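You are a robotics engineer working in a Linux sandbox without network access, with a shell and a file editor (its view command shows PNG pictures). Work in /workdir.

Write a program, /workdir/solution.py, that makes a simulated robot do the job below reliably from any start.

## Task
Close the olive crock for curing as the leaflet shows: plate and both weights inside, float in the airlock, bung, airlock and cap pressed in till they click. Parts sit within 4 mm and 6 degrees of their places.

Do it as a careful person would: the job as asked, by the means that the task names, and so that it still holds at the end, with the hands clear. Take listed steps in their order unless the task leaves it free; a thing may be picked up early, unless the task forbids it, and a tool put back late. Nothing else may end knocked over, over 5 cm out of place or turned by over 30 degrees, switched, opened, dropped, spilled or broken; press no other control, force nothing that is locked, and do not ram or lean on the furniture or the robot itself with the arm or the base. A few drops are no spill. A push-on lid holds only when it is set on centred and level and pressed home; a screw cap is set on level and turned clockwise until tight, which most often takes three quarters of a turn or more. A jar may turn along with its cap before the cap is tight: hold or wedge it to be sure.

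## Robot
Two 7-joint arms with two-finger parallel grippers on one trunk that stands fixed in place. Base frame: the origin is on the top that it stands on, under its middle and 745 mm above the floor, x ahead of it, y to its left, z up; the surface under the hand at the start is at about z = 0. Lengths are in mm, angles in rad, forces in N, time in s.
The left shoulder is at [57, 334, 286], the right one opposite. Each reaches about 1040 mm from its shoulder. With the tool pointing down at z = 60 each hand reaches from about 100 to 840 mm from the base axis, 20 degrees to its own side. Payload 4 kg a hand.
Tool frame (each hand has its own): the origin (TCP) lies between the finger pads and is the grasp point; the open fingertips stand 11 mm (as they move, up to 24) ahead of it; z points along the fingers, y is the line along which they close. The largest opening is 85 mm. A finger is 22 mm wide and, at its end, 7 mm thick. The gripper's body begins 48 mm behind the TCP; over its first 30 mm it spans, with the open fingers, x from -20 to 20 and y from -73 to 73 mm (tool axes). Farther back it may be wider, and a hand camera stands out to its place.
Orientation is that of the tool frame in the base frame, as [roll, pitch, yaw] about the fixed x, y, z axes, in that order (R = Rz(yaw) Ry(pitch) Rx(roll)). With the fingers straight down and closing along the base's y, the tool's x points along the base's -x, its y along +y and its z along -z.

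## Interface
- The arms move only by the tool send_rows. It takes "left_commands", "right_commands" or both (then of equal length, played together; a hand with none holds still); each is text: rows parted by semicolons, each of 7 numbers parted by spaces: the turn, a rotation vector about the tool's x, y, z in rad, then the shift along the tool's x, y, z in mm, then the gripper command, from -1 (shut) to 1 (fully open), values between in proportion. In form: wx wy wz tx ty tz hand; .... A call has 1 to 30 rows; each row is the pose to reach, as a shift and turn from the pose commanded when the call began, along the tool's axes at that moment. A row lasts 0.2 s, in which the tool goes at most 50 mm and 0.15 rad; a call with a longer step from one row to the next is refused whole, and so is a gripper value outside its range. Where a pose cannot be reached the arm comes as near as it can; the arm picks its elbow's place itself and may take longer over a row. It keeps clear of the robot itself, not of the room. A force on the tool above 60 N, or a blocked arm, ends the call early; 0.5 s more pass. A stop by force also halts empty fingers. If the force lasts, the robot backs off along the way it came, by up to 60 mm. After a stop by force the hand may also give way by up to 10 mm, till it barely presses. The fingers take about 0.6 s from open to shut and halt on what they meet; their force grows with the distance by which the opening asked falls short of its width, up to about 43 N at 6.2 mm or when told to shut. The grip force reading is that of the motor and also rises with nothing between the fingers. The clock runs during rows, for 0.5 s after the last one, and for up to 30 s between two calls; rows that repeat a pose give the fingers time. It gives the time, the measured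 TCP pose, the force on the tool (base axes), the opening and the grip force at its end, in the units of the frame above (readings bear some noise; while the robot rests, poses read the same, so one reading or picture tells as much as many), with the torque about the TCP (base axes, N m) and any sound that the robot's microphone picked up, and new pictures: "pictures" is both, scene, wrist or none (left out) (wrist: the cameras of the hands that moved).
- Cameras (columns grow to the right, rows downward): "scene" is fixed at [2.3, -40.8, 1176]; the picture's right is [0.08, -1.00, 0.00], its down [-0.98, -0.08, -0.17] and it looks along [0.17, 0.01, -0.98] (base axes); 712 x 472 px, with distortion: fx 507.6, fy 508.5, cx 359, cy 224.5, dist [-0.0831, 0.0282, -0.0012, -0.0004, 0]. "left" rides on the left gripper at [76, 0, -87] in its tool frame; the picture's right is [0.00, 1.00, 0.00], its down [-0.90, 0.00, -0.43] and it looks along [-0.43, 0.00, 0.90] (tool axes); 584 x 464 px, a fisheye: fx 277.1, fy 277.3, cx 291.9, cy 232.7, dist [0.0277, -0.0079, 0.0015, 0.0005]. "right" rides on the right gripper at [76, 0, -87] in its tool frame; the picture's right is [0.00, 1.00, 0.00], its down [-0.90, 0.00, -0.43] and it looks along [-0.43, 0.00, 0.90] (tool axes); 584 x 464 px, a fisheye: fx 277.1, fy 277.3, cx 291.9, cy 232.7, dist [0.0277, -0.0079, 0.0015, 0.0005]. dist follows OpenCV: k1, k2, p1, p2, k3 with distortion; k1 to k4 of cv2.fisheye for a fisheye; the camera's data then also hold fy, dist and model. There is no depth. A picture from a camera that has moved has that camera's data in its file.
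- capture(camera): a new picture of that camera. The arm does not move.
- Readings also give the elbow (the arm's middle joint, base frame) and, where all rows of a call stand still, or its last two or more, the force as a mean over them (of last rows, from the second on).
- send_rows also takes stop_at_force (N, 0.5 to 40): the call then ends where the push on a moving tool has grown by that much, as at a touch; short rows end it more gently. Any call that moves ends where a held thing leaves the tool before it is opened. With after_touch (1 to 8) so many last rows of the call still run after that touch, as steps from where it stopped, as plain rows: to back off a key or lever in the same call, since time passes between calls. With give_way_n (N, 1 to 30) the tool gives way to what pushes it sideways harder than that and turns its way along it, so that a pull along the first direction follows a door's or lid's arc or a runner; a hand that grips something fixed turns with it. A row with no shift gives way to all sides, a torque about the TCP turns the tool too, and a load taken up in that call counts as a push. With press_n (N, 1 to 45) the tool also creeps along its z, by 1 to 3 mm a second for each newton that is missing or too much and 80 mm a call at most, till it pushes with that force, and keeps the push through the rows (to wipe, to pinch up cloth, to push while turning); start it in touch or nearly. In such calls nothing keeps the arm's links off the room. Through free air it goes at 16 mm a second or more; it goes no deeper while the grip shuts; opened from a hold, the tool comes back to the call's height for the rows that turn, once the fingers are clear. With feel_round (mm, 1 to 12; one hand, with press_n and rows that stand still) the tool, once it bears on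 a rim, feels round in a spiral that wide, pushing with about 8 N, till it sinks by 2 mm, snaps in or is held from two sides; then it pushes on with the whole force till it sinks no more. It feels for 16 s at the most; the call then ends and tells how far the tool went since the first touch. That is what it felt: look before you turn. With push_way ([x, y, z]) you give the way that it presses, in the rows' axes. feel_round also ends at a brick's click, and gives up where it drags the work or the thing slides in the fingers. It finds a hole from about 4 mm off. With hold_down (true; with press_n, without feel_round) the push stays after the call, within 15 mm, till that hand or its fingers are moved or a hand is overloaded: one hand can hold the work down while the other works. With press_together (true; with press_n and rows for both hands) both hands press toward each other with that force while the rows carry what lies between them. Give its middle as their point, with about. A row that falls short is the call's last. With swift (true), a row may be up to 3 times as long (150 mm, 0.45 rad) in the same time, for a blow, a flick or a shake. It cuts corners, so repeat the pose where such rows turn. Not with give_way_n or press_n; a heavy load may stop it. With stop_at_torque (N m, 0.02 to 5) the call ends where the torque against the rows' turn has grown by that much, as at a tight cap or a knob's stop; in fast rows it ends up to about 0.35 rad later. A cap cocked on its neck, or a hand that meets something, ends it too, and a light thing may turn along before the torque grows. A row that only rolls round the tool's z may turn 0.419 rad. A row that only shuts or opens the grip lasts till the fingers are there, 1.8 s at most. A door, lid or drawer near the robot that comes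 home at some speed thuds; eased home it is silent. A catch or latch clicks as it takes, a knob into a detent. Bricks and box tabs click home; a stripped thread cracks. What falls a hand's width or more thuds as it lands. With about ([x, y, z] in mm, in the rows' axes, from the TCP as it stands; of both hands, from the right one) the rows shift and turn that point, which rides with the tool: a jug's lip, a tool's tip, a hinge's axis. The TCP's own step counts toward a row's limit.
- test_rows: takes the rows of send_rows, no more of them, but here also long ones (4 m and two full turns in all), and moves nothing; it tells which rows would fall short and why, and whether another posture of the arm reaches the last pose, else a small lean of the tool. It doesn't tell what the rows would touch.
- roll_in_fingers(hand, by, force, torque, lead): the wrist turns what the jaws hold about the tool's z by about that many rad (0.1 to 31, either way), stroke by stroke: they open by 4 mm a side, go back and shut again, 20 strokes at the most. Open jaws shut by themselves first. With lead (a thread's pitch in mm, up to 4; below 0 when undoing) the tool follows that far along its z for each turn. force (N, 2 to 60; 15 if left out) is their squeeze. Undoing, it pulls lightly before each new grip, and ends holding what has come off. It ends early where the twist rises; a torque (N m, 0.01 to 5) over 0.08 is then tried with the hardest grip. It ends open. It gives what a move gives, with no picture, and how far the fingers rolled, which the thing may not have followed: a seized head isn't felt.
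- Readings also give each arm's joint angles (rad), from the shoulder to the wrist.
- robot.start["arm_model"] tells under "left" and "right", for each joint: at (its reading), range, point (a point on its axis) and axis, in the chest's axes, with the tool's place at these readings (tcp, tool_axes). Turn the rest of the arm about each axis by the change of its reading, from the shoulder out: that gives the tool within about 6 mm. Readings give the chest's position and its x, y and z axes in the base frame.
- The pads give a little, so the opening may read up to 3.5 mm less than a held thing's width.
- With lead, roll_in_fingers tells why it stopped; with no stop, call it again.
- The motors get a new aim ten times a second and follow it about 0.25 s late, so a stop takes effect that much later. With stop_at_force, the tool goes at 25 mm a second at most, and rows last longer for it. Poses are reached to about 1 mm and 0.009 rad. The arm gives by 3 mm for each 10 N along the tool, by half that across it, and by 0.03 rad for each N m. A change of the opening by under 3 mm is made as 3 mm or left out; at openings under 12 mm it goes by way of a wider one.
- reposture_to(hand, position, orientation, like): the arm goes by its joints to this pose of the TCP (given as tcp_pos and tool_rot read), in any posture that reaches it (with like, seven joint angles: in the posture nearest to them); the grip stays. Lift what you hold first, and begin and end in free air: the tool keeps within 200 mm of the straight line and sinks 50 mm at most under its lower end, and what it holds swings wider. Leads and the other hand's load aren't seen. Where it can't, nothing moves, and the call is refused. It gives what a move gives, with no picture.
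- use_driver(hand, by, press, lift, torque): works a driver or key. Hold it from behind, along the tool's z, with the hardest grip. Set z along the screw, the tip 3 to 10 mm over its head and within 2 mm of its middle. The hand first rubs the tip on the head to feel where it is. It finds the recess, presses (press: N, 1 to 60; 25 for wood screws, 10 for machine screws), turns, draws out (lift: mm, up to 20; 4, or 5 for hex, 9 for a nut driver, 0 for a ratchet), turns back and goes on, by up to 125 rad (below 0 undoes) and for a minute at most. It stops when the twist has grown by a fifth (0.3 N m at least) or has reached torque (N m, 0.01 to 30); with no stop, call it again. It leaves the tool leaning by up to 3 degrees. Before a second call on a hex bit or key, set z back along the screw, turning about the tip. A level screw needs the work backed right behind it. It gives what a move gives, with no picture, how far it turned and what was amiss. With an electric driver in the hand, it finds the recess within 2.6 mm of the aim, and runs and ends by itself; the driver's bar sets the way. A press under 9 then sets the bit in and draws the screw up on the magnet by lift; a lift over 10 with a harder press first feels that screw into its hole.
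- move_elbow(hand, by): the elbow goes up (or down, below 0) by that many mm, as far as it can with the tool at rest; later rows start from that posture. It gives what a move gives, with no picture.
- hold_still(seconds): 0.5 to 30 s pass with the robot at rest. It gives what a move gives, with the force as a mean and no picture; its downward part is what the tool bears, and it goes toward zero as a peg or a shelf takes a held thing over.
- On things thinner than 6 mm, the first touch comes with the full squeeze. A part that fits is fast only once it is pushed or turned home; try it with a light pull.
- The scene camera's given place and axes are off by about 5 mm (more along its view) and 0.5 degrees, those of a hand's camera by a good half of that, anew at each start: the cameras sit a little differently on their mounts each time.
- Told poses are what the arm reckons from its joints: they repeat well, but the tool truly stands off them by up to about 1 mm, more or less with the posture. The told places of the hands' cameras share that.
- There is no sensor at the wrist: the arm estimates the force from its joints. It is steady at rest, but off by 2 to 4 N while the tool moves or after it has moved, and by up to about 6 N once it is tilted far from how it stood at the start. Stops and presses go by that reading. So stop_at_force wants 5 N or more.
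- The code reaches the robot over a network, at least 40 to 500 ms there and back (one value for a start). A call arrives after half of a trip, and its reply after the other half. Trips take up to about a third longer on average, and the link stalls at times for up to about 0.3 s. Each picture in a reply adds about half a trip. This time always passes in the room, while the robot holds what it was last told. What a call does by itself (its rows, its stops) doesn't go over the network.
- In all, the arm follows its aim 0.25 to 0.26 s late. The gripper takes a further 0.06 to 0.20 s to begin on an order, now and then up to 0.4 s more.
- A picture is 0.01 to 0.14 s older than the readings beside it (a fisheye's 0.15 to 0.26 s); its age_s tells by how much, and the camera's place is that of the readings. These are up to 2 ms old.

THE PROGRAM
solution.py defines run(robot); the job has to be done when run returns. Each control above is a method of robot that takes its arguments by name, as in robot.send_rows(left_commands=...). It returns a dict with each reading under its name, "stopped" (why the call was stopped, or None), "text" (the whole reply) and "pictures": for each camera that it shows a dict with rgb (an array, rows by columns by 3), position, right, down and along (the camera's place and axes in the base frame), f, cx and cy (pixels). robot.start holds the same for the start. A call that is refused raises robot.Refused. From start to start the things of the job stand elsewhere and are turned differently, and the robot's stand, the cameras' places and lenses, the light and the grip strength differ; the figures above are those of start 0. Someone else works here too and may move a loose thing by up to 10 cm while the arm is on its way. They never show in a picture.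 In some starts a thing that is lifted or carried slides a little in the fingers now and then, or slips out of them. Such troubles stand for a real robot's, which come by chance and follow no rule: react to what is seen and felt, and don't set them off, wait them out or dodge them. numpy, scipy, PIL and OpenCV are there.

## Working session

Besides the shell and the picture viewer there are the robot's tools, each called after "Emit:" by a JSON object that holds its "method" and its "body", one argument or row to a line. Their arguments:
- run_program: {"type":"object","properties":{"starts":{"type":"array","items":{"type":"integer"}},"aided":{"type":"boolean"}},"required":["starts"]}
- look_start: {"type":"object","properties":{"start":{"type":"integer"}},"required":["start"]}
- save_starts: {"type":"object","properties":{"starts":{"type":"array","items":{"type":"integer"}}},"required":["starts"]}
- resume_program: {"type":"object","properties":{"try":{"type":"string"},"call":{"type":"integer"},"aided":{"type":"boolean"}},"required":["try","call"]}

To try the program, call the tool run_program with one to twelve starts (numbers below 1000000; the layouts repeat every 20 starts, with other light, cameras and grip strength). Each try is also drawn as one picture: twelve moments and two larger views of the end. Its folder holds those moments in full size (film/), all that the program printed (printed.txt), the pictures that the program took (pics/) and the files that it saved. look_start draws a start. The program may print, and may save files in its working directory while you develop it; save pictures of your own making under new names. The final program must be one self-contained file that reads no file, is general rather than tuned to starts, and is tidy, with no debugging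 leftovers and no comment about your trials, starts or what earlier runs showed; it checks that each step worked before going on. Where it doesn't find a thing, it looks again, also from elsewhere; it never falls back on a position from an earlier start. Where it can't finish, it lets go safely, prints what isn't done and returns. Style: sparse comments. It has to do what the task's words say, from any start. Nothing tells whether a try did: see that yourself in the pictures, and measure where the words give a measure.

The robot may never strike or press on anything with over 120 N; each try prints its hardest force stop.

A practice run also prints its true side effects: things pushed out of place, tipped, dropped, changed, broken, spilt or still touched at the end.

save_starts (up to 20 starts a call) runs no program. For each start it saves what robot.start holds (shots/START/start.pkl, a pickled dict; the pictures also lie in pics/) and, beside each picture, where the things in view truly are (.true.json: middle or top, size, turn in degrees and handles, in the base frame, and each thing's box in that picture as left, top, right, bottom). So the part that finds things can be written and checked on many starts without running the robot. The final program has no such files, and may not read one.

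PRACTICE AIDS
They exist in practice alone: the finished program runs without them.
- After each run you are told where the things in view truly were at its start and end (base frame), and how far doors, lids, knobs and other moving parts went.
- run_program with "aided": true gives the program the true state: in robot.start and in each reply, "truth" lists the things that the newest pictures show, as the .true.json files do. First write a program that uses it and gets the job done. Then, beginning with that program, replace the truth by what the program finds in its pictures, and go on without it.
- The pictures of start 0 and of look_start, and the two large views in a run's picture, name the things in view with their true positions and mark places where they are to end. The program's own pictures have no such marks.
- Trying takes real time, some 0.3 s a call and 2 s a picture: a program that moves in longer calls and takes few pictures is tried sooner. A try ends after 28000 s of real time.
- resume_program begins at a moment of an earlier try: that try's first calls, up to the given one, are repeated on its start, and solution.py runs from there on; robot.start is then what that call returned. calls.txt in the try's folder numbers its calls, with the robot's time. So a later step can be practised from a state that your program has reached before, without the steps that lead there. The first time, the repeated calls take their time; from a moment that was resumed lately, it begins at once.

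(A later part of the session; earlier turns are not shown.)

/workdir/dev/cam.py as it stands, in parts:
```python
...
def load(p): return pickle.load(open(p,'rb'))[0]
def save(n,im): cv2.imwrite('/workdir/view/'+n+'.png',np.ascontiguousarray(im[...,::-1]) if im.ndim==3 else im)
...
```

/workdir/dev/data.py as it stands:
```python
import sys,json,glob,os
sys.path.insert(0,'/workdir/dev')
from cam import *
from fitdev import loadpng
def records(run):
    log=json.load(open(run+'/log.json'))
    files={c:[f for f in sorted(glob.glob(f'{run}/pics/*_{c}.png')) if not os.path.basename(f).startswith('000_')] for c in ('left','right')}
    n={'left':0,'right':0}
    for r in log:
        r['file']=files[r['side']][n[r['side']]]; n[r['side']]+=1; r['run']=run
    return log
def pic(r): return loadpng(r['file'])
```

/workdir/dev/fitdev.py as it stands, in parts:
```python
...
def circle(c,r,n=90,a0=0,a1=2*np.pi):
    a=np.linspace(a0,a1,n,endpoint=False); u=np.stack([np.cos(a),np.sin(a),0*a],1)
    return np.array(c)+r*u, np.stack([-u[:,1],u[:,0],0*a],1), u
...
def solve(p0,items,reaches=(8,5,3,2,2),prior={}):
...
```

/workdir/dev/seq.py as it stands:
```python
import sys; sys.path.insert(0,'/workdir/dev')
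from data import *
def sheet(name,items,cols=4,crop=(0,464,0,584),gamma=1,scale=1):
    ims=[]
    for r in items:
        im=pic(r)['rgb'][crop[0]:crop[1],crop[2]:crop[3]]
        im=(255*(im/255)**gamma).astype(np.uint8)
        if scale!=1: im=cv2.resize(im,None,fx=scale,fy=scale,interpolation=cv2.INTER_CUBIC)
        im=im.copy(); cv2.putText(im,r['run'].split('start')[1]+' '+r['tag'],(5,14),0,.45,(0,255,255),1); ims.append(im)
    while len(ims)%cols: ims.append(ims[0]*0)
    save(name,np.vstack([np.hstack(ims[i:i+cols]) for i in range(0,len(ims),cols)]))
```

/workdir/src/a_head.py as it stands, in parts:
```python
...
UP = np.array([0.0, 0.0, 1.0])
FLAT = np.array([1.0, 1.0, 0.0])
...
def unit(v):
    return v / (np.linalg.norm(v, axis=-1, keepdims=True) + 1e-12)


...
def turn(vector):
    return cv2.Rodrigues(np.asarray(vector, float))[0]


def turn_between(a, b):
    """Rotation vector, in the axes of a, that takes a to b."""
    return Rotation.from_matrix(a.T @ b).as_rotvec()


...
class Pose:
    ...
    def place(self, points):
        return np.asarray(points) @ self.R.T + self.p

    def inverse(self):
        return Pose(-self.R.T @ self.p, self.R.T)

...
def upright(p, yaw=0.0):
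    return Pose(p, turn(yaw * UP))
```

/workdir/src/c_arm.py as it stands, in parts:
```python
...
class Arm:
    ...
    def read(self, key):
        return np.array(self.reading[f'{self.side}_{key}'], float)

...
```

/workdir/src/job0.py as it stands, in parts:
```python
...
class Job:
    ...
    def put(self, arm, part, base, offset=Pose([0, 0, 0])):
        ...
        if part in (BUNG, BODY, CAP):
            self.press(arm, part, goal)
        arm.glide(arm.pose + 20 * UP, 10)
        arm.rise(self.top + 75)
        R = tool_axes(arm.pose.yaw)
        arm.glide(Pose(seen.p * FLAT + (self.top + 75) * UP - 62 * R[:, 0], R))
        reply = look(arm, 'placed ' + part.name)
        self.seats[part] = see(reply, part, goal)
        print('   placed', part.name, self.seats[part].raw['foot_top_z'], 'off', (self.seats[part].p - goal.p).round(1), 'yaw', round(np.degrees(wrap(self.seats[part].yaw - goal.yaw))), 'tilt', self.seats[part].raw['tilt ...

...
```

View /workdir/view/m.png

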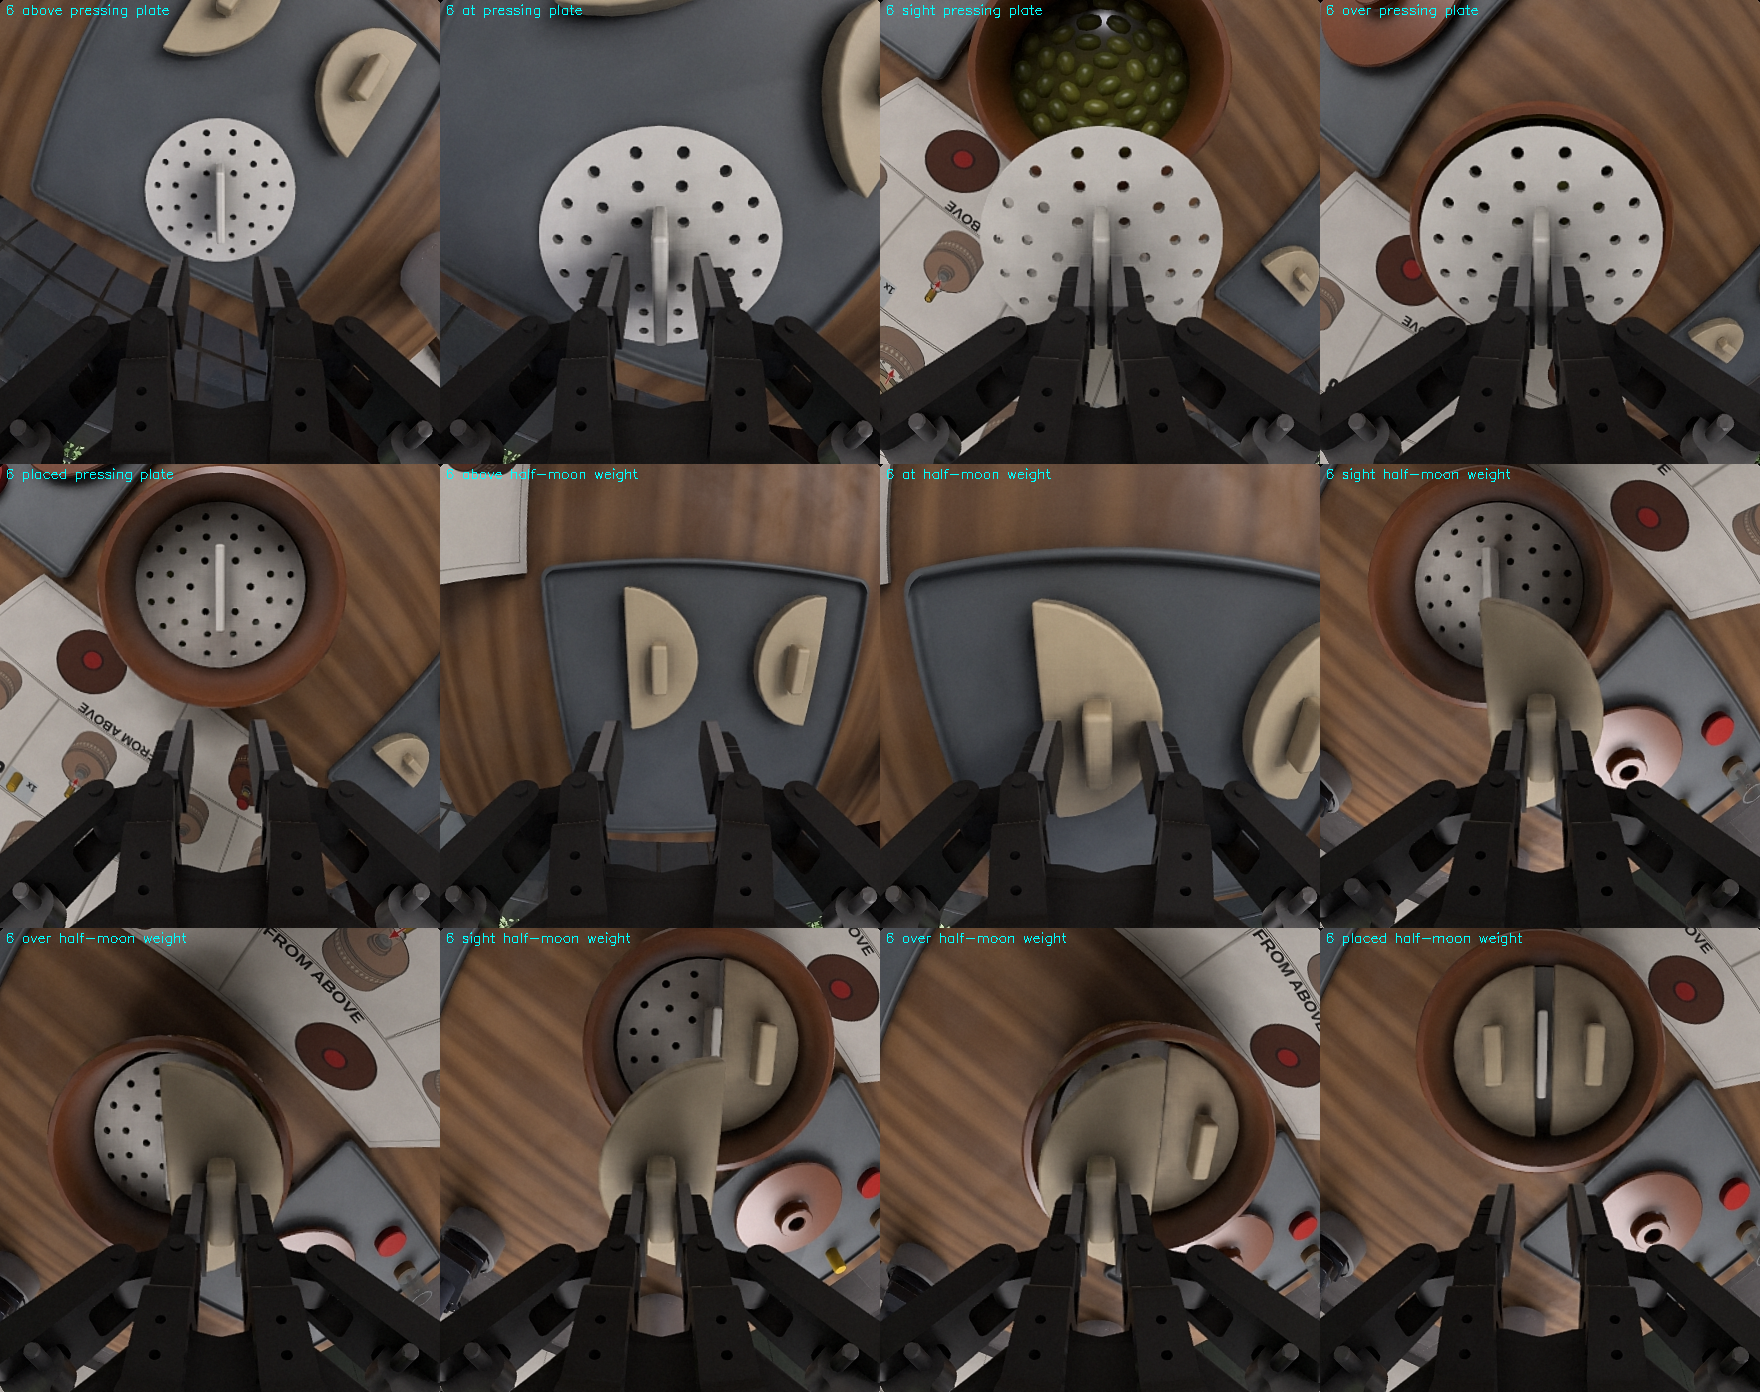

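View /workdir/view/m2.png

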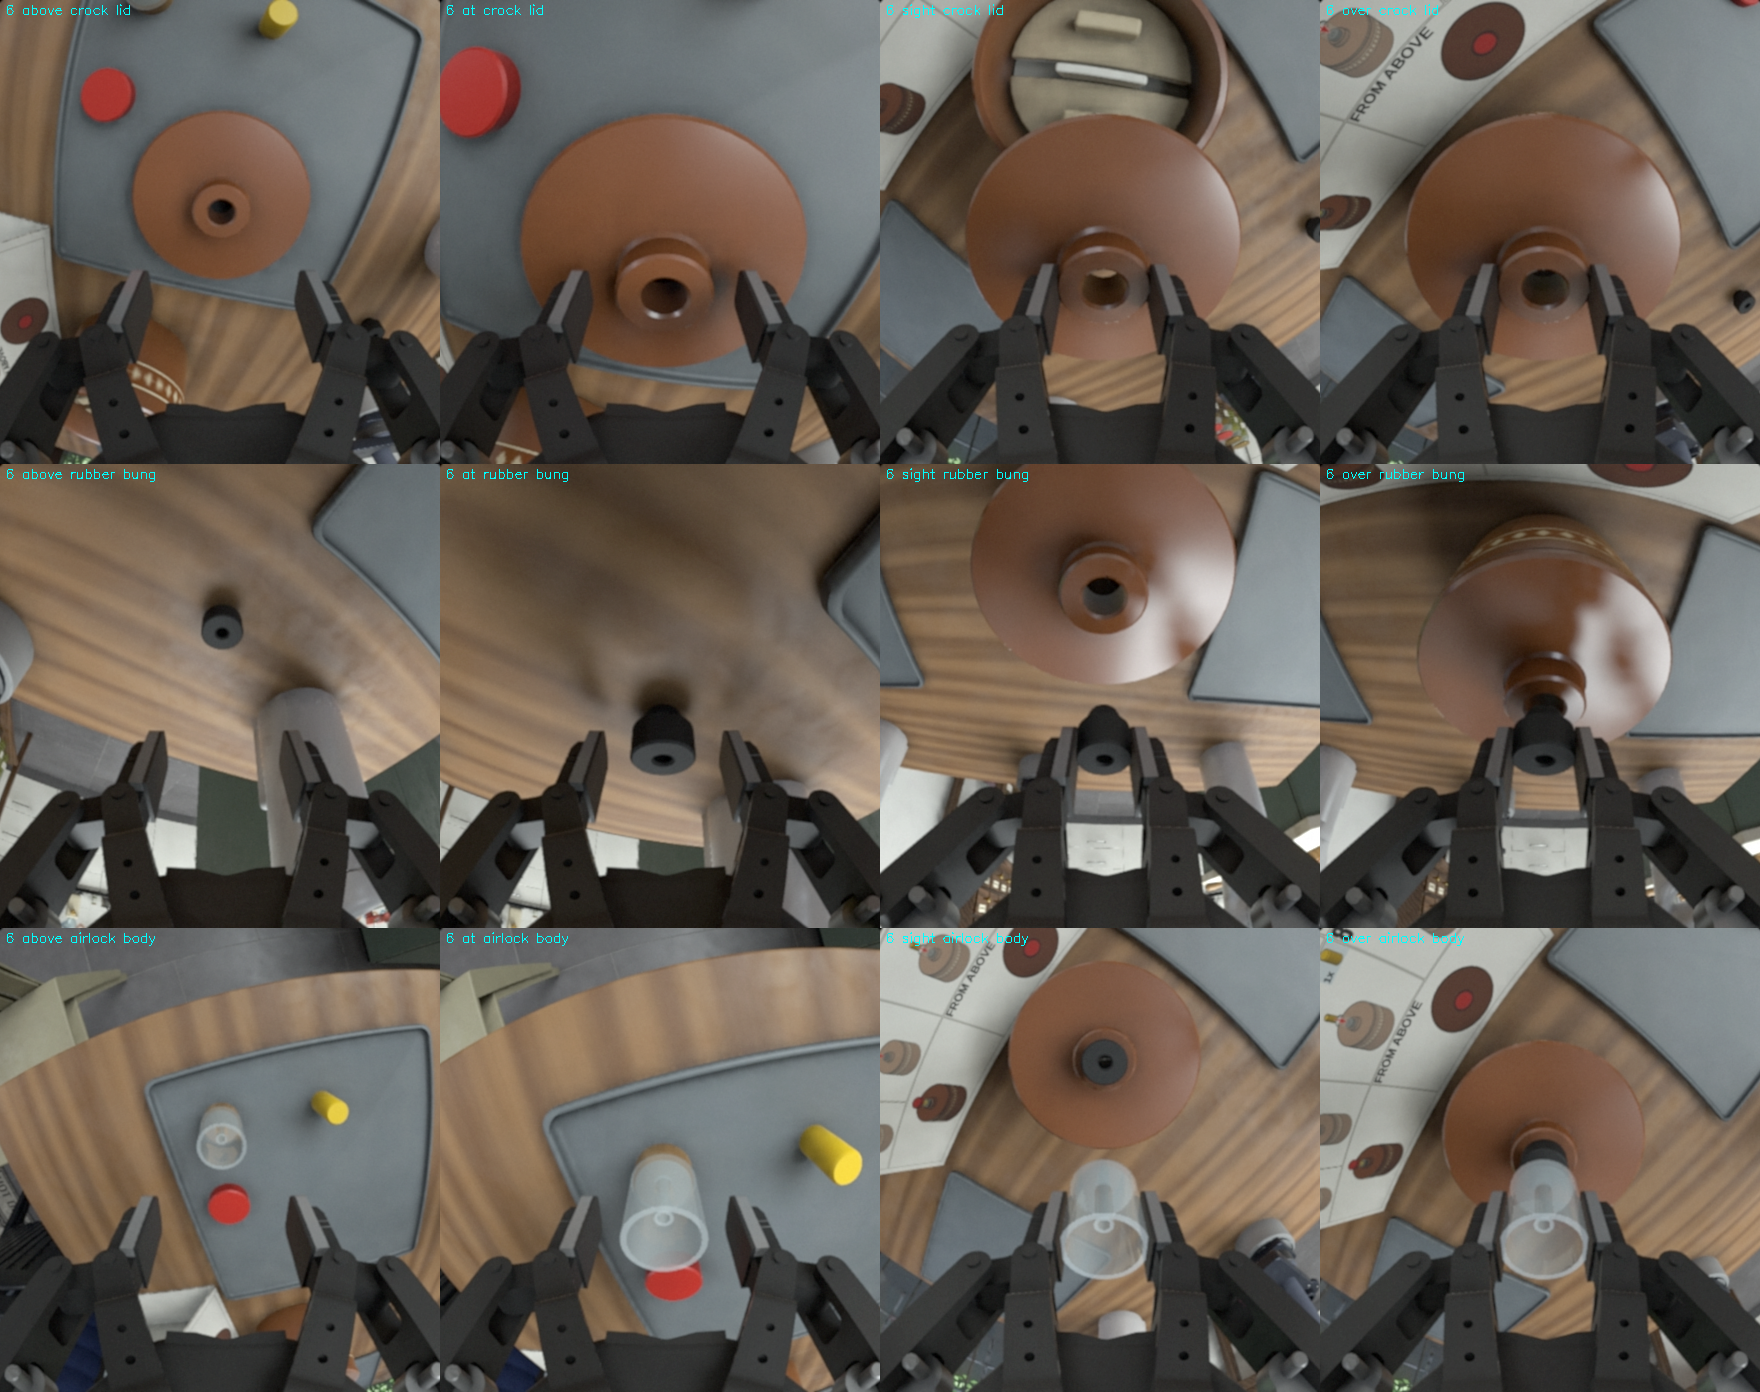

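```bash
cd /workdir; cat > /tmp/m1.py <<'E'
import sys; sys.path.insert(0,'/workdir/dev')
from seq import *
log=records('runs/010_start6')
sheet('m',[log[i] for i in (34,41,47,48,49,51,52,53,55,57,58,59)],4,(0,400,72,512),.9)
E
python3 /tmp/m1.py; sed -n 1,200p runs/010_start6/calls.txt | head -20; python3 - <<'E'
import pickle
d=pickle.load(open('/workdir/shots/0/start.pkl','rb'))
print(type(d)); d=d[0] if isinstance(d,(list,tuple)) else d
print(d.keys()); print({k:(v if k!='rgb' else v.shape) for k,v in d['pictures']['left'].items()})
E
```

```text
1 7.8 s reposture_to
2 8.7 s send_rows
3 8.9 s capture
4 10.7 s reposture_to
5 11.6 s send_rows
6 20.4 s reposture_to
7 21.3 s send_rows
8 21.5 s capture
9 28.2 s reposture_to
10 29.3 s send_rows
11 29.5 s capture
12 31.3 s send_rows
13 31.5 s capture
14 41.8 s reposture_to
15 42.7 s send_rows
16 42.9 s capture
17 44.5 s send_rows
18 44.7 s capture
19 46.2 s send_rows
20 55.3 s reposture_to
<class 'dict'>
dict_keys(['stopped', 'text', 'clock', 'left_tcp_pos', 'left_tool_rot', 'left_contact_force', 'left_moment', 'left_finger_gap', 'left_grasp_force', 'left_joint angles', 'left_elbow', 'right_tcp_pos', 'right_tool_rot', 'right_contact_force', 'right_moment', 'right_finger_gap', 'right_grasp_force', 'right_joint angles', 'right_elbow', 'chest position', 'chest axes', 'pictures', 'arm_model'])
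{'position': array([328.6, 217.1, 404.5]), 'right': array([-1.1e-03,  1.0e+00, -3.0e-04]), 'down': array([0.9033, 0.0011, 0.4291]), 'along': array([ 4.291e-01,  2.000e-04, -9.033e-01]), 'f': 277.1, 'cx': 291.9, 'cy': 232.7, 'fy': 277.3, 'dist': array([ 0.0277, -0.0079,  0.0015,  0.0005]), 'model': 'fisheye', 'age_s': 0.232, 'rgb': (464, 584, 3)}
```

View /workdir/view/m.png

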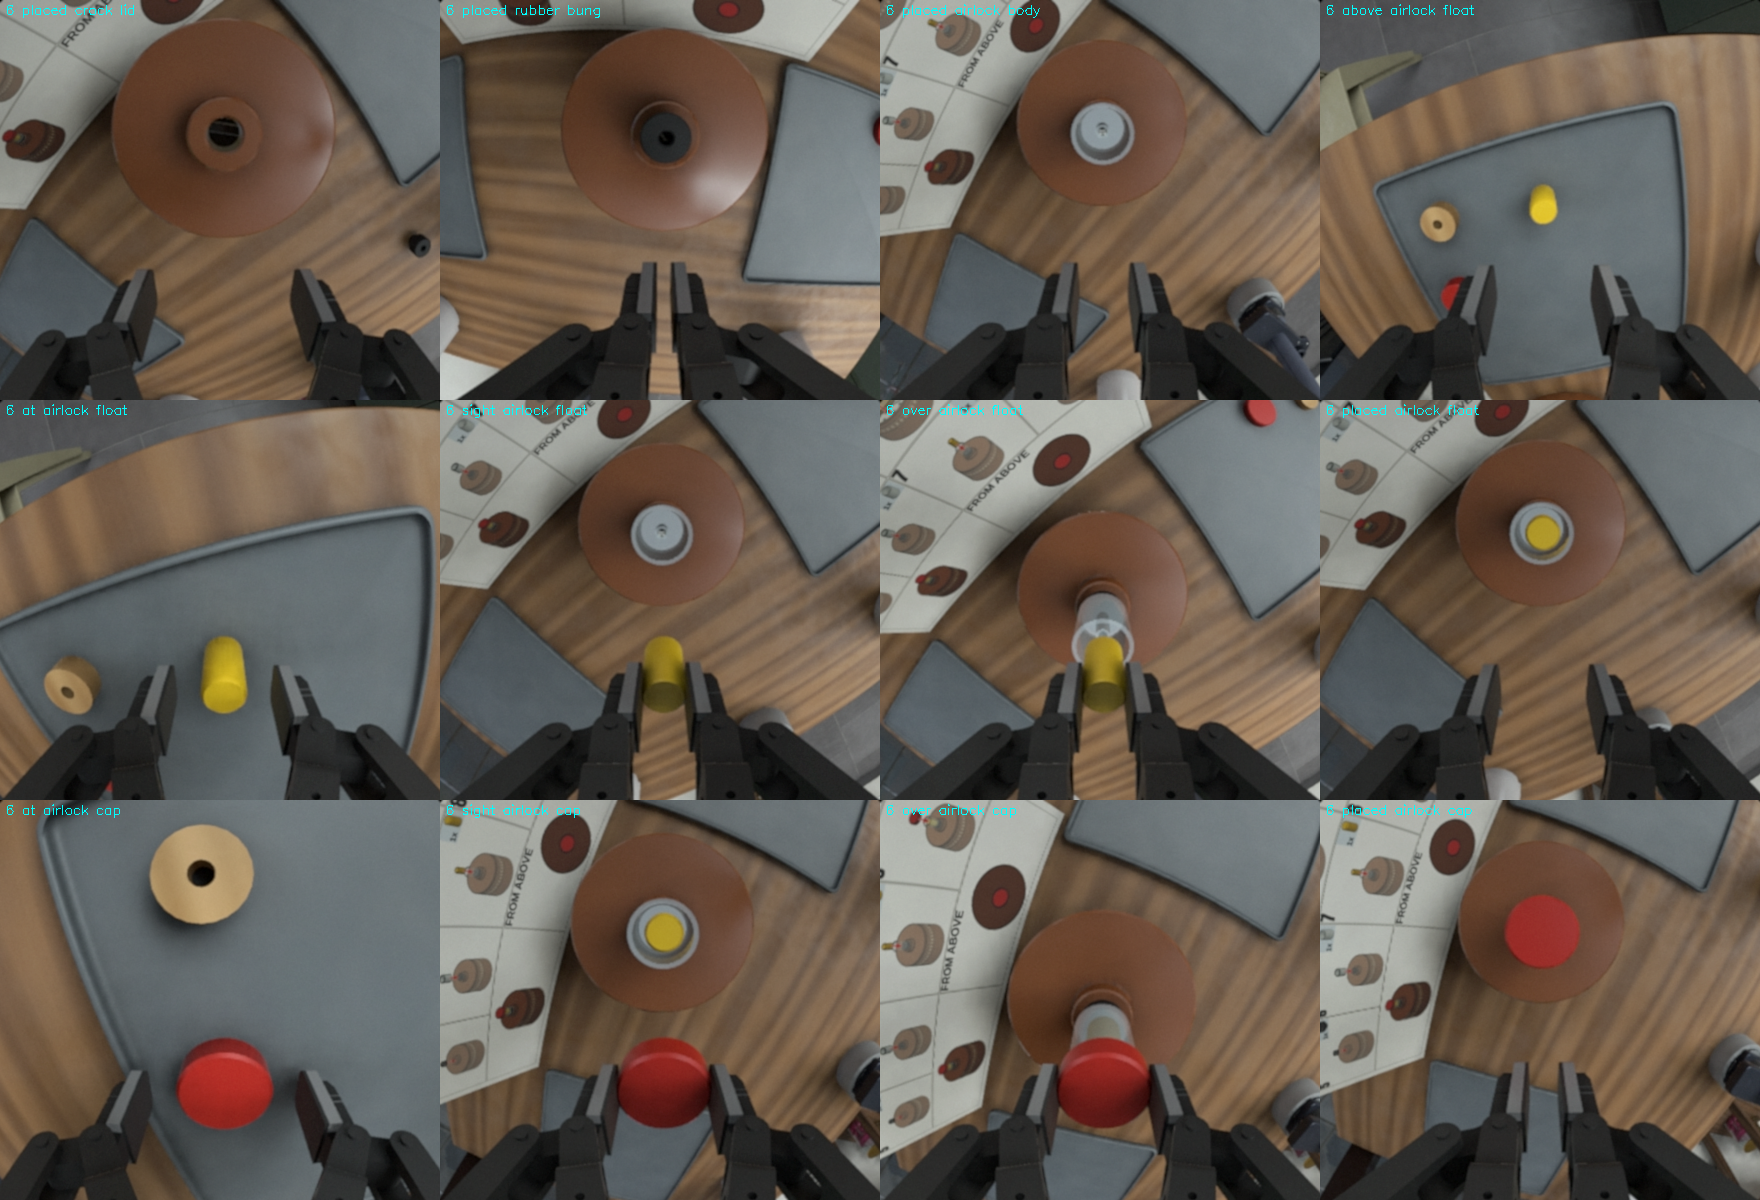

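```bash
cd /workdir; grep -h "SLID" runs/010_start*/out.txt | cut -c1-90; grep -c held runs/010_start*/out.txt; sed -n 1,80p dev/e5.py | head -70
```

```text
   SLID sight pressing plate [0.8 0.  4.6] tilt 0 gap 6.1
   SLID over half-moon weight [-0.7  0.3  2.6] tilt 1 gap 12.2
   SLID lifted half-moon weight [-0.6 -1.9  0.4] tilt 0 gap 12.2
   SLID over half-moon weight [ 0.3 -0.   5.6] tilt 0 gap 12.0
   SLID sight half-moon weight [ 0.3 -0.   5.1] tilt 0 gap 12.0
   SLID lifted half-moon weight [ 0.1 -2.2  0.3] tilt 0 gap 12.0
   SLID sight half-moon weight [-0.4  1.1  6.3] tilt 1 gap 12.0
   SLID over crock lid [-0.   0.3  4.5] tilt 0 gap 42.5
   SLID sight airlock body [ 0.6 -0.2 -5.1] tilt 1 gap 34.8
   SLID sight half-moon weight [ 0.4 -0.3  4.3] tilt 0 gap 11.9
   SLID sight half-moon weight [0.8 0.  3.4] tilt 0 gap 11.9
   SLID sight crock lid [ 0.6 -0.2  5.9] tilt 0 gap 42.3
   SLID sight airlock body [-0.8  0.  -4.8] tilt 1 gap 34.6
   SLID sight half-moon weight [0.5 0.4 5.7] tilt 0 gap 11.9
   SLID sight airlock body [-0.5  0.6 -4.6] tilt 0 gap 34.6
runs/010_start1/out.txt:3
runs/010_start10/out.txt:17
runs/010_start13/out.txt:22
runs/010_start3/out.txt:7
runs/010_start4/out.txt:18
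runs/010_start5/out.txt:20
runs/010_start6/out.txt:20
runs/010_start7/out.txt:23
runs/010_start8/out.txt:24
runs/010_start9/out.txt:25
def run(robot):
    L, R = Arm(robot, 'left'), Arm(robot, 'right')
    L.reposture([300, 330, 340], tool(np.pi / 2))
    T = robot.start['truth']
    get = lambda n: np.array([t for t in T if t['name'] == n][0]['centre']) * [1, 1, 0]
    crock = get('olive crock'); Y = -np.pi / 2 + 0.5
    def pick(name, z, gap):
        c = get(name); a = R
        a.reposture(c + 270 * UP, tool(Y)); a.fingers(gap)
        x = tool(Y)[:, 0]
        a.move(c + (z + 70) * UP - 60 * x, tool(Y)); t = tr(a, name, c); c = np.array(t['centre']) * [1, 1, 0]
        a.settle(c + (z + 45) * UP, tool(Y)); a.look(); a.settle(c + z * UP, tool(Y)); a.fingers(0); brief(a, 'grip ' + name)
        a.move(c + (z + 30) * UP, step=15); tr(a, name, a.p); brief(a, 'lifted')
    def over(name, ztravel, z):
        R.move(R.p * [1, 1, 0] + ztravel * UP); carry(R, crock + ztravel * UP - 60 * tool(Y)[:, 0], Y); R.move(crock + z * UP- 60 * tool(Y)[:, 0]); R.look()
        R.settle(crock + z * UP, tool(Y)); t = tr(R, name)
        c = [t for t in R.truth if t['name'] == 'crock lid'] if name != 'crock lid' else [t for t in R.truth if t['name'] == 'olive crock']
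        d = (np.array(c[0]['centre']) - t['centre']) * [1, 1, 0]; print('  offset', d)
        R.settle(R.p + d, tool(Y))
    def push(name):
        for f in (8, 15, 25, 35, 45):
            R.send([[0, 0, 0, 0, 0, 0, R.grip]] * 10, press_n=f); brief(R, f'press {f}')
            if 'click' in R.last['text']: break
        tr(R, name)
    def leave(name, gap):
        R.fingers(gap); brief(R, 'open'); R.move(R.p + 60 * UP, step=20); R.move(R.p - 60 * tool(Y)[:, 0]); tr(R, name)
    pick('crock lid', 48, 70); over('crock lid', 190, 180); down(R, 50, 7); brief(R, 'lid down'); tr(R, 'crock lid'); leave('crock lid', 65)
    pick('rubber bung', 45, 55); over('rubber bung', 210, 195); down(R, 50, 6); brief(R, 'down'); tr(R, 'rubber bung'); push('rubber bung'); leave('rubber bung', 50)
    pick('airlock body', 70, 60); over('airlock body', 250, 235); down(R, 50, 6); brief(R, 'down'); tr(R, 'airlock body'); push('airlock body'); leave('airlock body', 56)
    pick('airlock float', 60, 45); over('airlock float', 280, 270); down(R, 60, 5); brief(R, 'down'); tr(R, 'airlock float'); leave('airlock float', 35)
    pick('airlock cap', 32, 65); over('airlock cap', 260, 245); down(R, 40, 6); brief(R, 'down'); tr(R, 'airlock cap'); push('airlock cap'); leave('airlock cap', 62)
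```

```bash
cd /workdir; cat > src/b_parts.py <<'E'


def disc(radius, z):
    angles = np.radians(np.arange(0, 360, 5))
    return np.c_[radius * np.cos(angles), radius * np.sin(angles), np.full(len(angles), z)]


def drum(*profile):
    return np.vstack([disc(radius, z) for radius, z in profile])


def slab(length, width, *heights):
    return np.array([(x * length / 2, y * width / 2, z) for x in (-1, 1) for y in (-1, 1) for z in heights])


def half_moon(radius, chord, handle, *heights):
    angles = np.linspace(np.arcsin(chord / radius), np.pi - np.arcsin(chord / radius), 37)
    return np.array([(radius * np.cos(a), radius * np.sin(a) - handle, z) for a in angles for z in heights])


@dataclass(frozen=True, eq=False)
class Part:
    """Lengths in the part's own frame: origin under the handle or on the axis, z up, x along a handle."""
    name: str
    radius: float
    height: float
    pieces: tuple
    colour: tuple
    seat: float = 0
    width: float = 0
    hold: float = 0
    floor: float = 0
    turns: float = 0


BRIGHT, DARK, ANY = 1, -1, 0
CROCK = Part('olive crock', 75, 115, ((disc(75, 112.5), ANY), (disc(65.6, 62), DARK)),
             ((45, 100), (0.3, 1), (0.03, 0.7)))
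PLATE = Part('pressing plate', 63.5, 38, ((slab(58, 6, 38), BRIGHT), (drum((63.5, 0), (63.5, 4)), BRIGHT)),
             ((-180, 360), (0, 0.25), (0.3, 1)), 62, 6, 28, 16, np.pi)
WEIGHT = Part('half-moon weight', 62, 34, ((slab(38, 12, 34), BRIGHT), (half_moon(62, 5, 32, 0, 15.5), ANY)),
              ((25, 60), (0.1, 0.5), (0.25, 1)), 66, 12, 27, 18, 2 * np.pi)
LID = Part('crock lid', 75, 33, ((disc(10, 33), DARK), (drum((22, 26), (22, 32)), ANY), (drum((75, 7), (75, 12)), ANY)),
           ((0, 32), (0.3, 1), (0.15, 1)), 108, 44, 28, 20)
BUNG = Part('rubber bung', 15, 27, ((disc(4.5, 27), DARK), (drum((15, 11), (15, 27)), DARK), (drum((9, 0), (10, 11)), DARK)),
            ((-180, 360), (0, 0.6), (0, 0.3)), 130, 30, 20, 13)
BODY = Part('airlock body', 18, 62, ((disc(15.5, 62), DARK), (disc(18, 62), BRIGHT), (drum((18, 14), (18, 62)), BRIGHT)),
            ((-180, 360), (0, 0.35), (0.3, 1)), 143, 36, 50, 38)
FLOAT = Part('airlock float', 11, 40, ((drum((11, 0), (11, 40)), ANY),),
             ((40, 65), (0.55, 1), (0.25, 1)), 160, 22, 33, 26)
CAP = Part('airlock cap', 22, 15, ((drum((22, 0), (22, 15)), ANY),),
           ((-20, 12), (0.55, 1), (0.2, 1)), 197, 44, 9, 3.5)


def fingertip(gap):
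    """How far the fingertips stand ahead of the TCP at this opening."""
    return 24 - 13 * (gap / 85) ** 2.6
E
cat > src/b_view.py <<'E'


def sample(image, pixels):
    pixels = pixels.astype(np.float32)
    return cv2.remap(image, pixels[..., 0], pixels[..., 1], cv2.INTER_LINEAR, borderMode=cv2.BORDER_REPLICATE)


def rim(points, eye):
    """Those points of a convex piece that form its outline as seen from the eye, in order."""
    rays = points - eye
    along = unit(rays.mean(0))
    across = unit(np.cross(along, np.eye(3)[np.abs(along).argmin()]))
    flat = rays @ np.c_[across, np.cross(along, across)] / (rays @ along)[:, None]
    return points[cv2.convexHull(1000 * flat.astype(np.float32), returnPoints=False)[:, 0]]


def walk(corners, step):
    """Evenly spaced points round a closed line, with the way that it runs at each."""
    closed = np.vstack([corners, corners[:1]])
    run = np.r_[0, np.cumsum(np.linalg.norm(np.diff(closed, axis=0), axis=1))]
    at = np.arange(step / 2, run[-1], step)
    point = lambda s: np.stack([np.interp(s % run[-1], run, column) for column in closed.T], 1)
    return point(at), unit(point(at + 0.5) - point(at - 0.5))


class View:
    """A hand camera's picture; hidden marks what the hand covers."""

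    def __init__(self, picture, mount, tool, gap):
        self.lens, self.mount = picture, mount
        self.told = Pose(picture['position'], np.c_[picture['right'], picture['down'], picture['along']])
        rgb = cv2.GaussianBlur(picture['rgb'].astype(np.float32) / 255, (0, 0), 0.7)
        self.lab, self.hsv = cv2.cvtColor(rgb, cv2.COLOR_RGB2Lab), cv2.cvtColor(rgb, cv2.COLOR_RGB2HSV)
        self.hidden = np.ones(rgb.shape[:2], np.uint8)
        cv2.circle(self.hidden, (int(picture['cx']), int(picture['cy'])), int(picture['f']), 0, -1)
        cv2.rectangle(self.hidden, (0, 0), rgb.shape[1::-1], 1, 7)
        tip = fingertip(gap)
        for side in (-1, 1):
            joints = [(11, gap / 2, gap / 2 + 8, tip), (11, gap / 2, gap / 2 + 14, tip - 22),
                      (14, gap / 2, gap / 2 + 22, tip - 42), (20, 0.4 * gap, gap / 2 + 30, tip - 52), (22, 0, 76, -64)]
            for pair in zip(joints, joints[1:]):
                self.cover(self.hidden, tool.place([(x, side * y, z) for wide, *span, z in pair
                                                    for x in (-wide, wide) for y in span]))
        self.cover(self.hidden, tool.place(slab(76, 150, -48, -70) * [0.6, 1, 1]))

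    @property
    def camera(self):
        return self.told @ self.mount

    def project(self, points):
        x, y, z = np.moveaxis(self.camera.inverse().place(points), -1, 0)
        aside = np.hypot(x, y) + 1e-9
        angle = np.minimum(np.arctan2(aside, z), 1.6)
        scale = angle * np.polyval([*self.lens['dist'][::-1], 1], angle ** 2) / aside
        return np.stack([x * scale * self.lens['f'] + self.lens['cx'], y * scale * self.lens['fy'] + self.lens['cy']], -1)

    def cover(self, mask, points):
        line = np.round(self.project(walk(rim(points, self.camera.p), 4)[0])).astype(np.int32)
        cv2.fillPoly(mask, [line], 1)
        cv2.polylines(mask, [line], True, 1, 4)

    def hide(self, part, pose):
        for points, _ in part.pieces:
            self.cover(self.hidden, pose.place(points))

    def outline(self, part, pose):
        """The part's visible edge points, their outward normals in the picture and their shades."""
        eye = pose.inverse().place(self.camera.p)
        hidden, found = self.hidden.copy(), []
        for piece, shade in sorted(part.pieces, key=lambda piece: abs(piece[0][:, 2].mean() - eye[2])):
            points, ways = walk(rim(piece, eye), max(np.linalg.norm(eye) / 110, part.radius / 25))
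            pixels = self.project(pose.place(points))
            normals = unit(self.project(pose.place(points + 0.5 * ways)) - pixels)[:, ::-1] * [1, -1]
            normals *= np.sign(np.sum(normals * (pixels - pixels.mean(0))))
            found.append(np.c_[points, normals, np.full(len(points), shade)][sample(hidden, pixels[None])[0] == 0])
            if np.ptp(piece[:, 2]):
                self.cover(hidden, pose.place(piece))
        found = np.vstack(found)
        return found[:, :3], found[:, 3:5], found[:, 5]

    def edges(self, part, pose, reach):
        """For each edge point of the part: the nearby edge in the picture, and how sharp it is."""
        points, normals, shades = self.outline(part, pose)
        if not len(points):
            return points, normals, normals, shades
        pixels, steps = self.project(pose.place(points)), np.arange(-reach - 1, reach + 1.1, 0.5)
        strip = pixels[:, None] + steps[:, None] * normals[:, None]
        colours = sum(sample(self.lab, strip + side * normals[:, None, ::-1] * [1, -1]) for side in (-1.2, 0, 1.2)) / 3
        change, steps = colours[:, :-2] - colours[:, 2:], steps[1:-1]
        sharp = np.linalg.norm(change, axis=2) * (change[..., 0] * shades[:, None] >= 0)
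        peaks = sharp[:, 1:-1] * (sharp[:, 1:-1] >= np.maximum(sharp[:, :-2], sharp[:, 2:]))
        best = 1 + np.argmax(peaks * np.exp(-(steps[1:-1] / reach) ** 2), axis=1)
        before, at, after = (sharp[np.arange(len(best)), best + k] for k in (-1, 0, 1))
        offset = steps[best] + np.clip(0.25 * (after - before) / np.maximum(2 * at - before - after, 1e-6), -0.25, 0.25)
        return points, normals, pixels + offset[:, None] * normals, at * (at >= np.maximum(before, after))

    def agreement(self, part, pose):
        """The share of the part's visible outline that lies on an edge of the picture."""
        points, _, targets, sharp = self.edges(part, pose, 4)
        miss = np.linalg.norm(self.project(pose.place(points)) - targets, axis=1)
        return np.sum((miss < 1) & (sharp > 1)) / (len(points) + 5)


def fit(part, views, guess, spread, axes=np.eye(3), mount_spread=(0,) * 6, reaches=(5, 3, 2, 2)):
    """Moves the part's model, and the camera's mount if it is free, till the outlines lie on the pictures' edges."""
    spread = np.r_[spread, mount_spread].astype(float)
    basis = np.diag(spread)[spread > 0]
    x = np.zeros(len(basis))

    def moved(x):
        step = x @ basis
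        for view in views if any(mount_spread) else ():
            view.mount = Pose(step[6:9], turn(step[9:]))
        return Pose(guess.p + axes @ step[:3], turn(axes @ step[3:6]) @ guess.R)

    def misses(x):
        pose = moved(x)
        return np.concatenate([np.sum((view.project(pose.place(points)) - targets) * normals, 1)
                               for view, (points, normals, targets, _) in zip(views, edges)])

    for reach in reaches:
        edges = [view.edges(part, moved(x), reach) for view in views]
        trust = np.concatenate([sharp ** 2 / (sharp ** 2 + 4) * 150 / (len(sharp) + 20) for *_, sharp in edges])
        miss = misses(x)
        slope = np.stack([(misses(x + 0.01 * axis) - miss) / 0.01 for axis in np.eye(len(x))], 1)
        step = np.zeros(len(x))
        for width in (reach, reach / 2, reach / 4, reach / 4):
            weight = trust / (1 + ((miss + slope @ step) / width) ** 2) ** 2
            step = -np.linalg.solve(slope.T * weight @ slope + np.eye(len(x)), slope.T * weight @ miss + x)
        x += step
    return moved(x)
E
cat > dev/lib.py <<'E'
import sys,json,glob,os
sys.path.insert(0,'/workdir/dev')
import data, cam
from cam import save
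for f in ('a_head','b_parts','b_view','b_find'):
    if os.path.exists(f'/workdir/src/{f}.py'): exec(compile(open(f'/workdir/src/{f}.py').read(),f,'exec'))
PARTS={p.name:p for p in (CROCK,PLATE,WEIGHT,LID,BUNG,BODY,FLOAT,CAP)}
RUNS=sorted(glob.glob('/workdir/runs/009_*')+glob.glob('/workdir/runs/010_*'))
NONE=Pose([0,0,0])
def tool(r): return Pose(r['p'],r['R'])
def view(r,mount=NONE): return View(data.pic(r),mount,tool(r),r['gap'])
def truths(r,part):
    out=[]
    for t in r['truth'] or []:
        if t['name']==part.name:
            pose=upright(np.array(t['centre'])*FLAT+(sum(t['foot_top_z'])/2-part.height/2)*UP,np.radians(t['yaw']))
            if part is WEIGHT: pose=pose+-1.5*pose.R[:,1]
            pose.raw=t; out.append(pose)
    return out
def show(v,items,centre=None,size=200,out=400,mask=True,gamma=.8,label=''):
    c=v.project(items[0][1].place([0,0,items[0][0].height/2])) if centre is None else np.array(centre)
    s=out/size
    M=np.array([[s,0,(out-1)/2-s*c[0]],[0,s,(out-1)/2-s*c[1]]])
    rgb=(255*(v.lens['rgb']/255)**gamma).astype(np.uint8)
    if mask:
        e=cv2.morphologyEx(v.hidden,cv2.MORPH_GRADIENT,np.ones((2,2),np.uint8))>0; rgb[e]=rgb[e]*.5+np.array([0,0,127])
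    im=cv2.warpAffine(rgb,M,(out,out),flags=cv2.INTER_CUBIC)
    for part,pose in items:
        pts,n,t,sh=v.edges(part,pose,3)
        px=v.project(pose.place(pts))
        for q,u,h in zip(px,t,sh):
            a=np.round(M@[*q,1]).astype(int); good=np.linalg.norm(q-u)<1 and h>1
            cv2.circle(im,(int(a[0]),int(a[1])),1,(0,255,0) if good else (255,0,255),-1)
    cv2.putText(im,label,(3,12),0,.42,(0,255,255),1)
    return im
def grid(name,ims,cols):
    ims=list(ims)
    while len(ims)%cols: ims.append(ims[0]*0)
    save(name,np.vstack([np.hstack(ims[i:i+cols]) for i in range(0,len(ims),cols)]))
E
cat > /tmp/c1.py <<'E'
import sys; sys.path.insert(0,'/workdir/dev')
from lib import *
import time
ims=[]
for run in RUNS:
    log=data.records(run)
    for side in ('left','right'):
        rs=[r for r in log if r['tag']=='calib' and r['side']==side]
        if side=='right' or not rs: continue
        vs=[view(r) for r in rs]; g=truths(rs[0],CROCK)[0]
        t=time.time()
        q=fit(CROCK,vs,g,(5,5,0,0,0,0),mount_spread=(3,3,4,.006,.006,.006),reaches=(10,8,5,3,2,2))
        m=vs[0].mount
        print(run[-8:],side,(q.p-g.p).round(1),m.p.round(2),np.degrees(turn_between(np.eye(3),m.R)).round(2),[round(v.agreement(CROCK,q),2) for v in vs],round(time.time()-t,2))
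        if len(ims)<12: ims+=[show(v,[(CROCK,q)],size=300) for v in vs[:2]]
grid('m',ims,4)
E
python3 /tmp/c1.py
```

```text
9_start0 left [-0.5 -0.1  0. ] [-0.8   3.38 -5.04] [-0.17  0.32  0.23] [np.float64(0.85), np.float64(0.94), np.float64(0.77), np.float64(0.79)] 0.06
9_start2 left [-0.1 -0.4  0. ] [-0.72  2.15 -2.44] [-0.32 -0.07  0.16] [np.float64(0.82), np.float64(0.76), np.float64(0.76), np.float64(0.66)] 0.07
0_start1 left [ 0.7 -0.6  0. ] [-1.69  5.37 -3.93] [-0.1   0.21  0.05] [np.float64(0.77), np.float64(0.84), np.float64(0.68), np.float64(0.51)] 0.07
_start10 left [-0.7 -0.1  0. ] [0.65 0.27 1.69] [ 0.06 -0.06  0.01] [np.float64(0.8), np.float64(0.87), np.float64(0.63), np.float64(0.4)] 0.06
_start13 left [-0.1  0.2  0. ] [2.47 0.04 3.47] [ 0.44  0.45 -0.14] [np.float64(0.51), np.float64(0.85), np.float64(0.49), np.float64(0.45)] 0.06
0_start3 left [0.  0.5 0. ] [-1.83  2.15 -5.69] [-0.16  0.01  0.11] [np.float64(0.86), np.float64(0.9), np.float64(0.74), np.float64(0.77)] 0.07
0_start4 left [0.  0.4 0. ] [ 0.1  -2.52 -0.46] [-0.16  0.34  0.22] [np.float64(0.84), np.float64(0.82), np.float64(0.73), np.float64(0.76)] 0.06
0_start5 left [-0.4 -0.9  0. ] [-1.15 -0.53  1.42] [ 0.08 -0.14  0.78] [np.float64(0.8), np.float64(0.91), np.float64(0.67), np.float64(0.74)] 0.06
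0_start6 left [1.  0.6 0. ] [0.05 3.37 0.08] [-0.32 -0.17 -0.07] [np.float64(0.38), np.float64(0.48), np.float64(0.41), np.float64(0.46)] 0.06
0_start7 left [0.2 0.1 0. ] [ 0.44 -2.82 -2.6 ] [-0.3  -0.12  0.28] [np.float64(0.79), np.float64(0.83), np.float64(0.55), np.float64(0.75)] 0.06
0_start8 left [-0.7 -0.3  0. ] [-0.86  1.32 -0.67] [ 0.01  0.02 -0.14] [np.float64(0.86), np.float64(0.87), np.float64(0.76), np.float64(0.79)] 0.06
0_start9 left [ 0.5 -0.3  0. ] [0.11 0.52 4.79] [ 0.11  0.38 -0.03] [np.float64(0.78), np.float64(0.79), np.float64(0.77), np.float64(0.75)] 0.06
```

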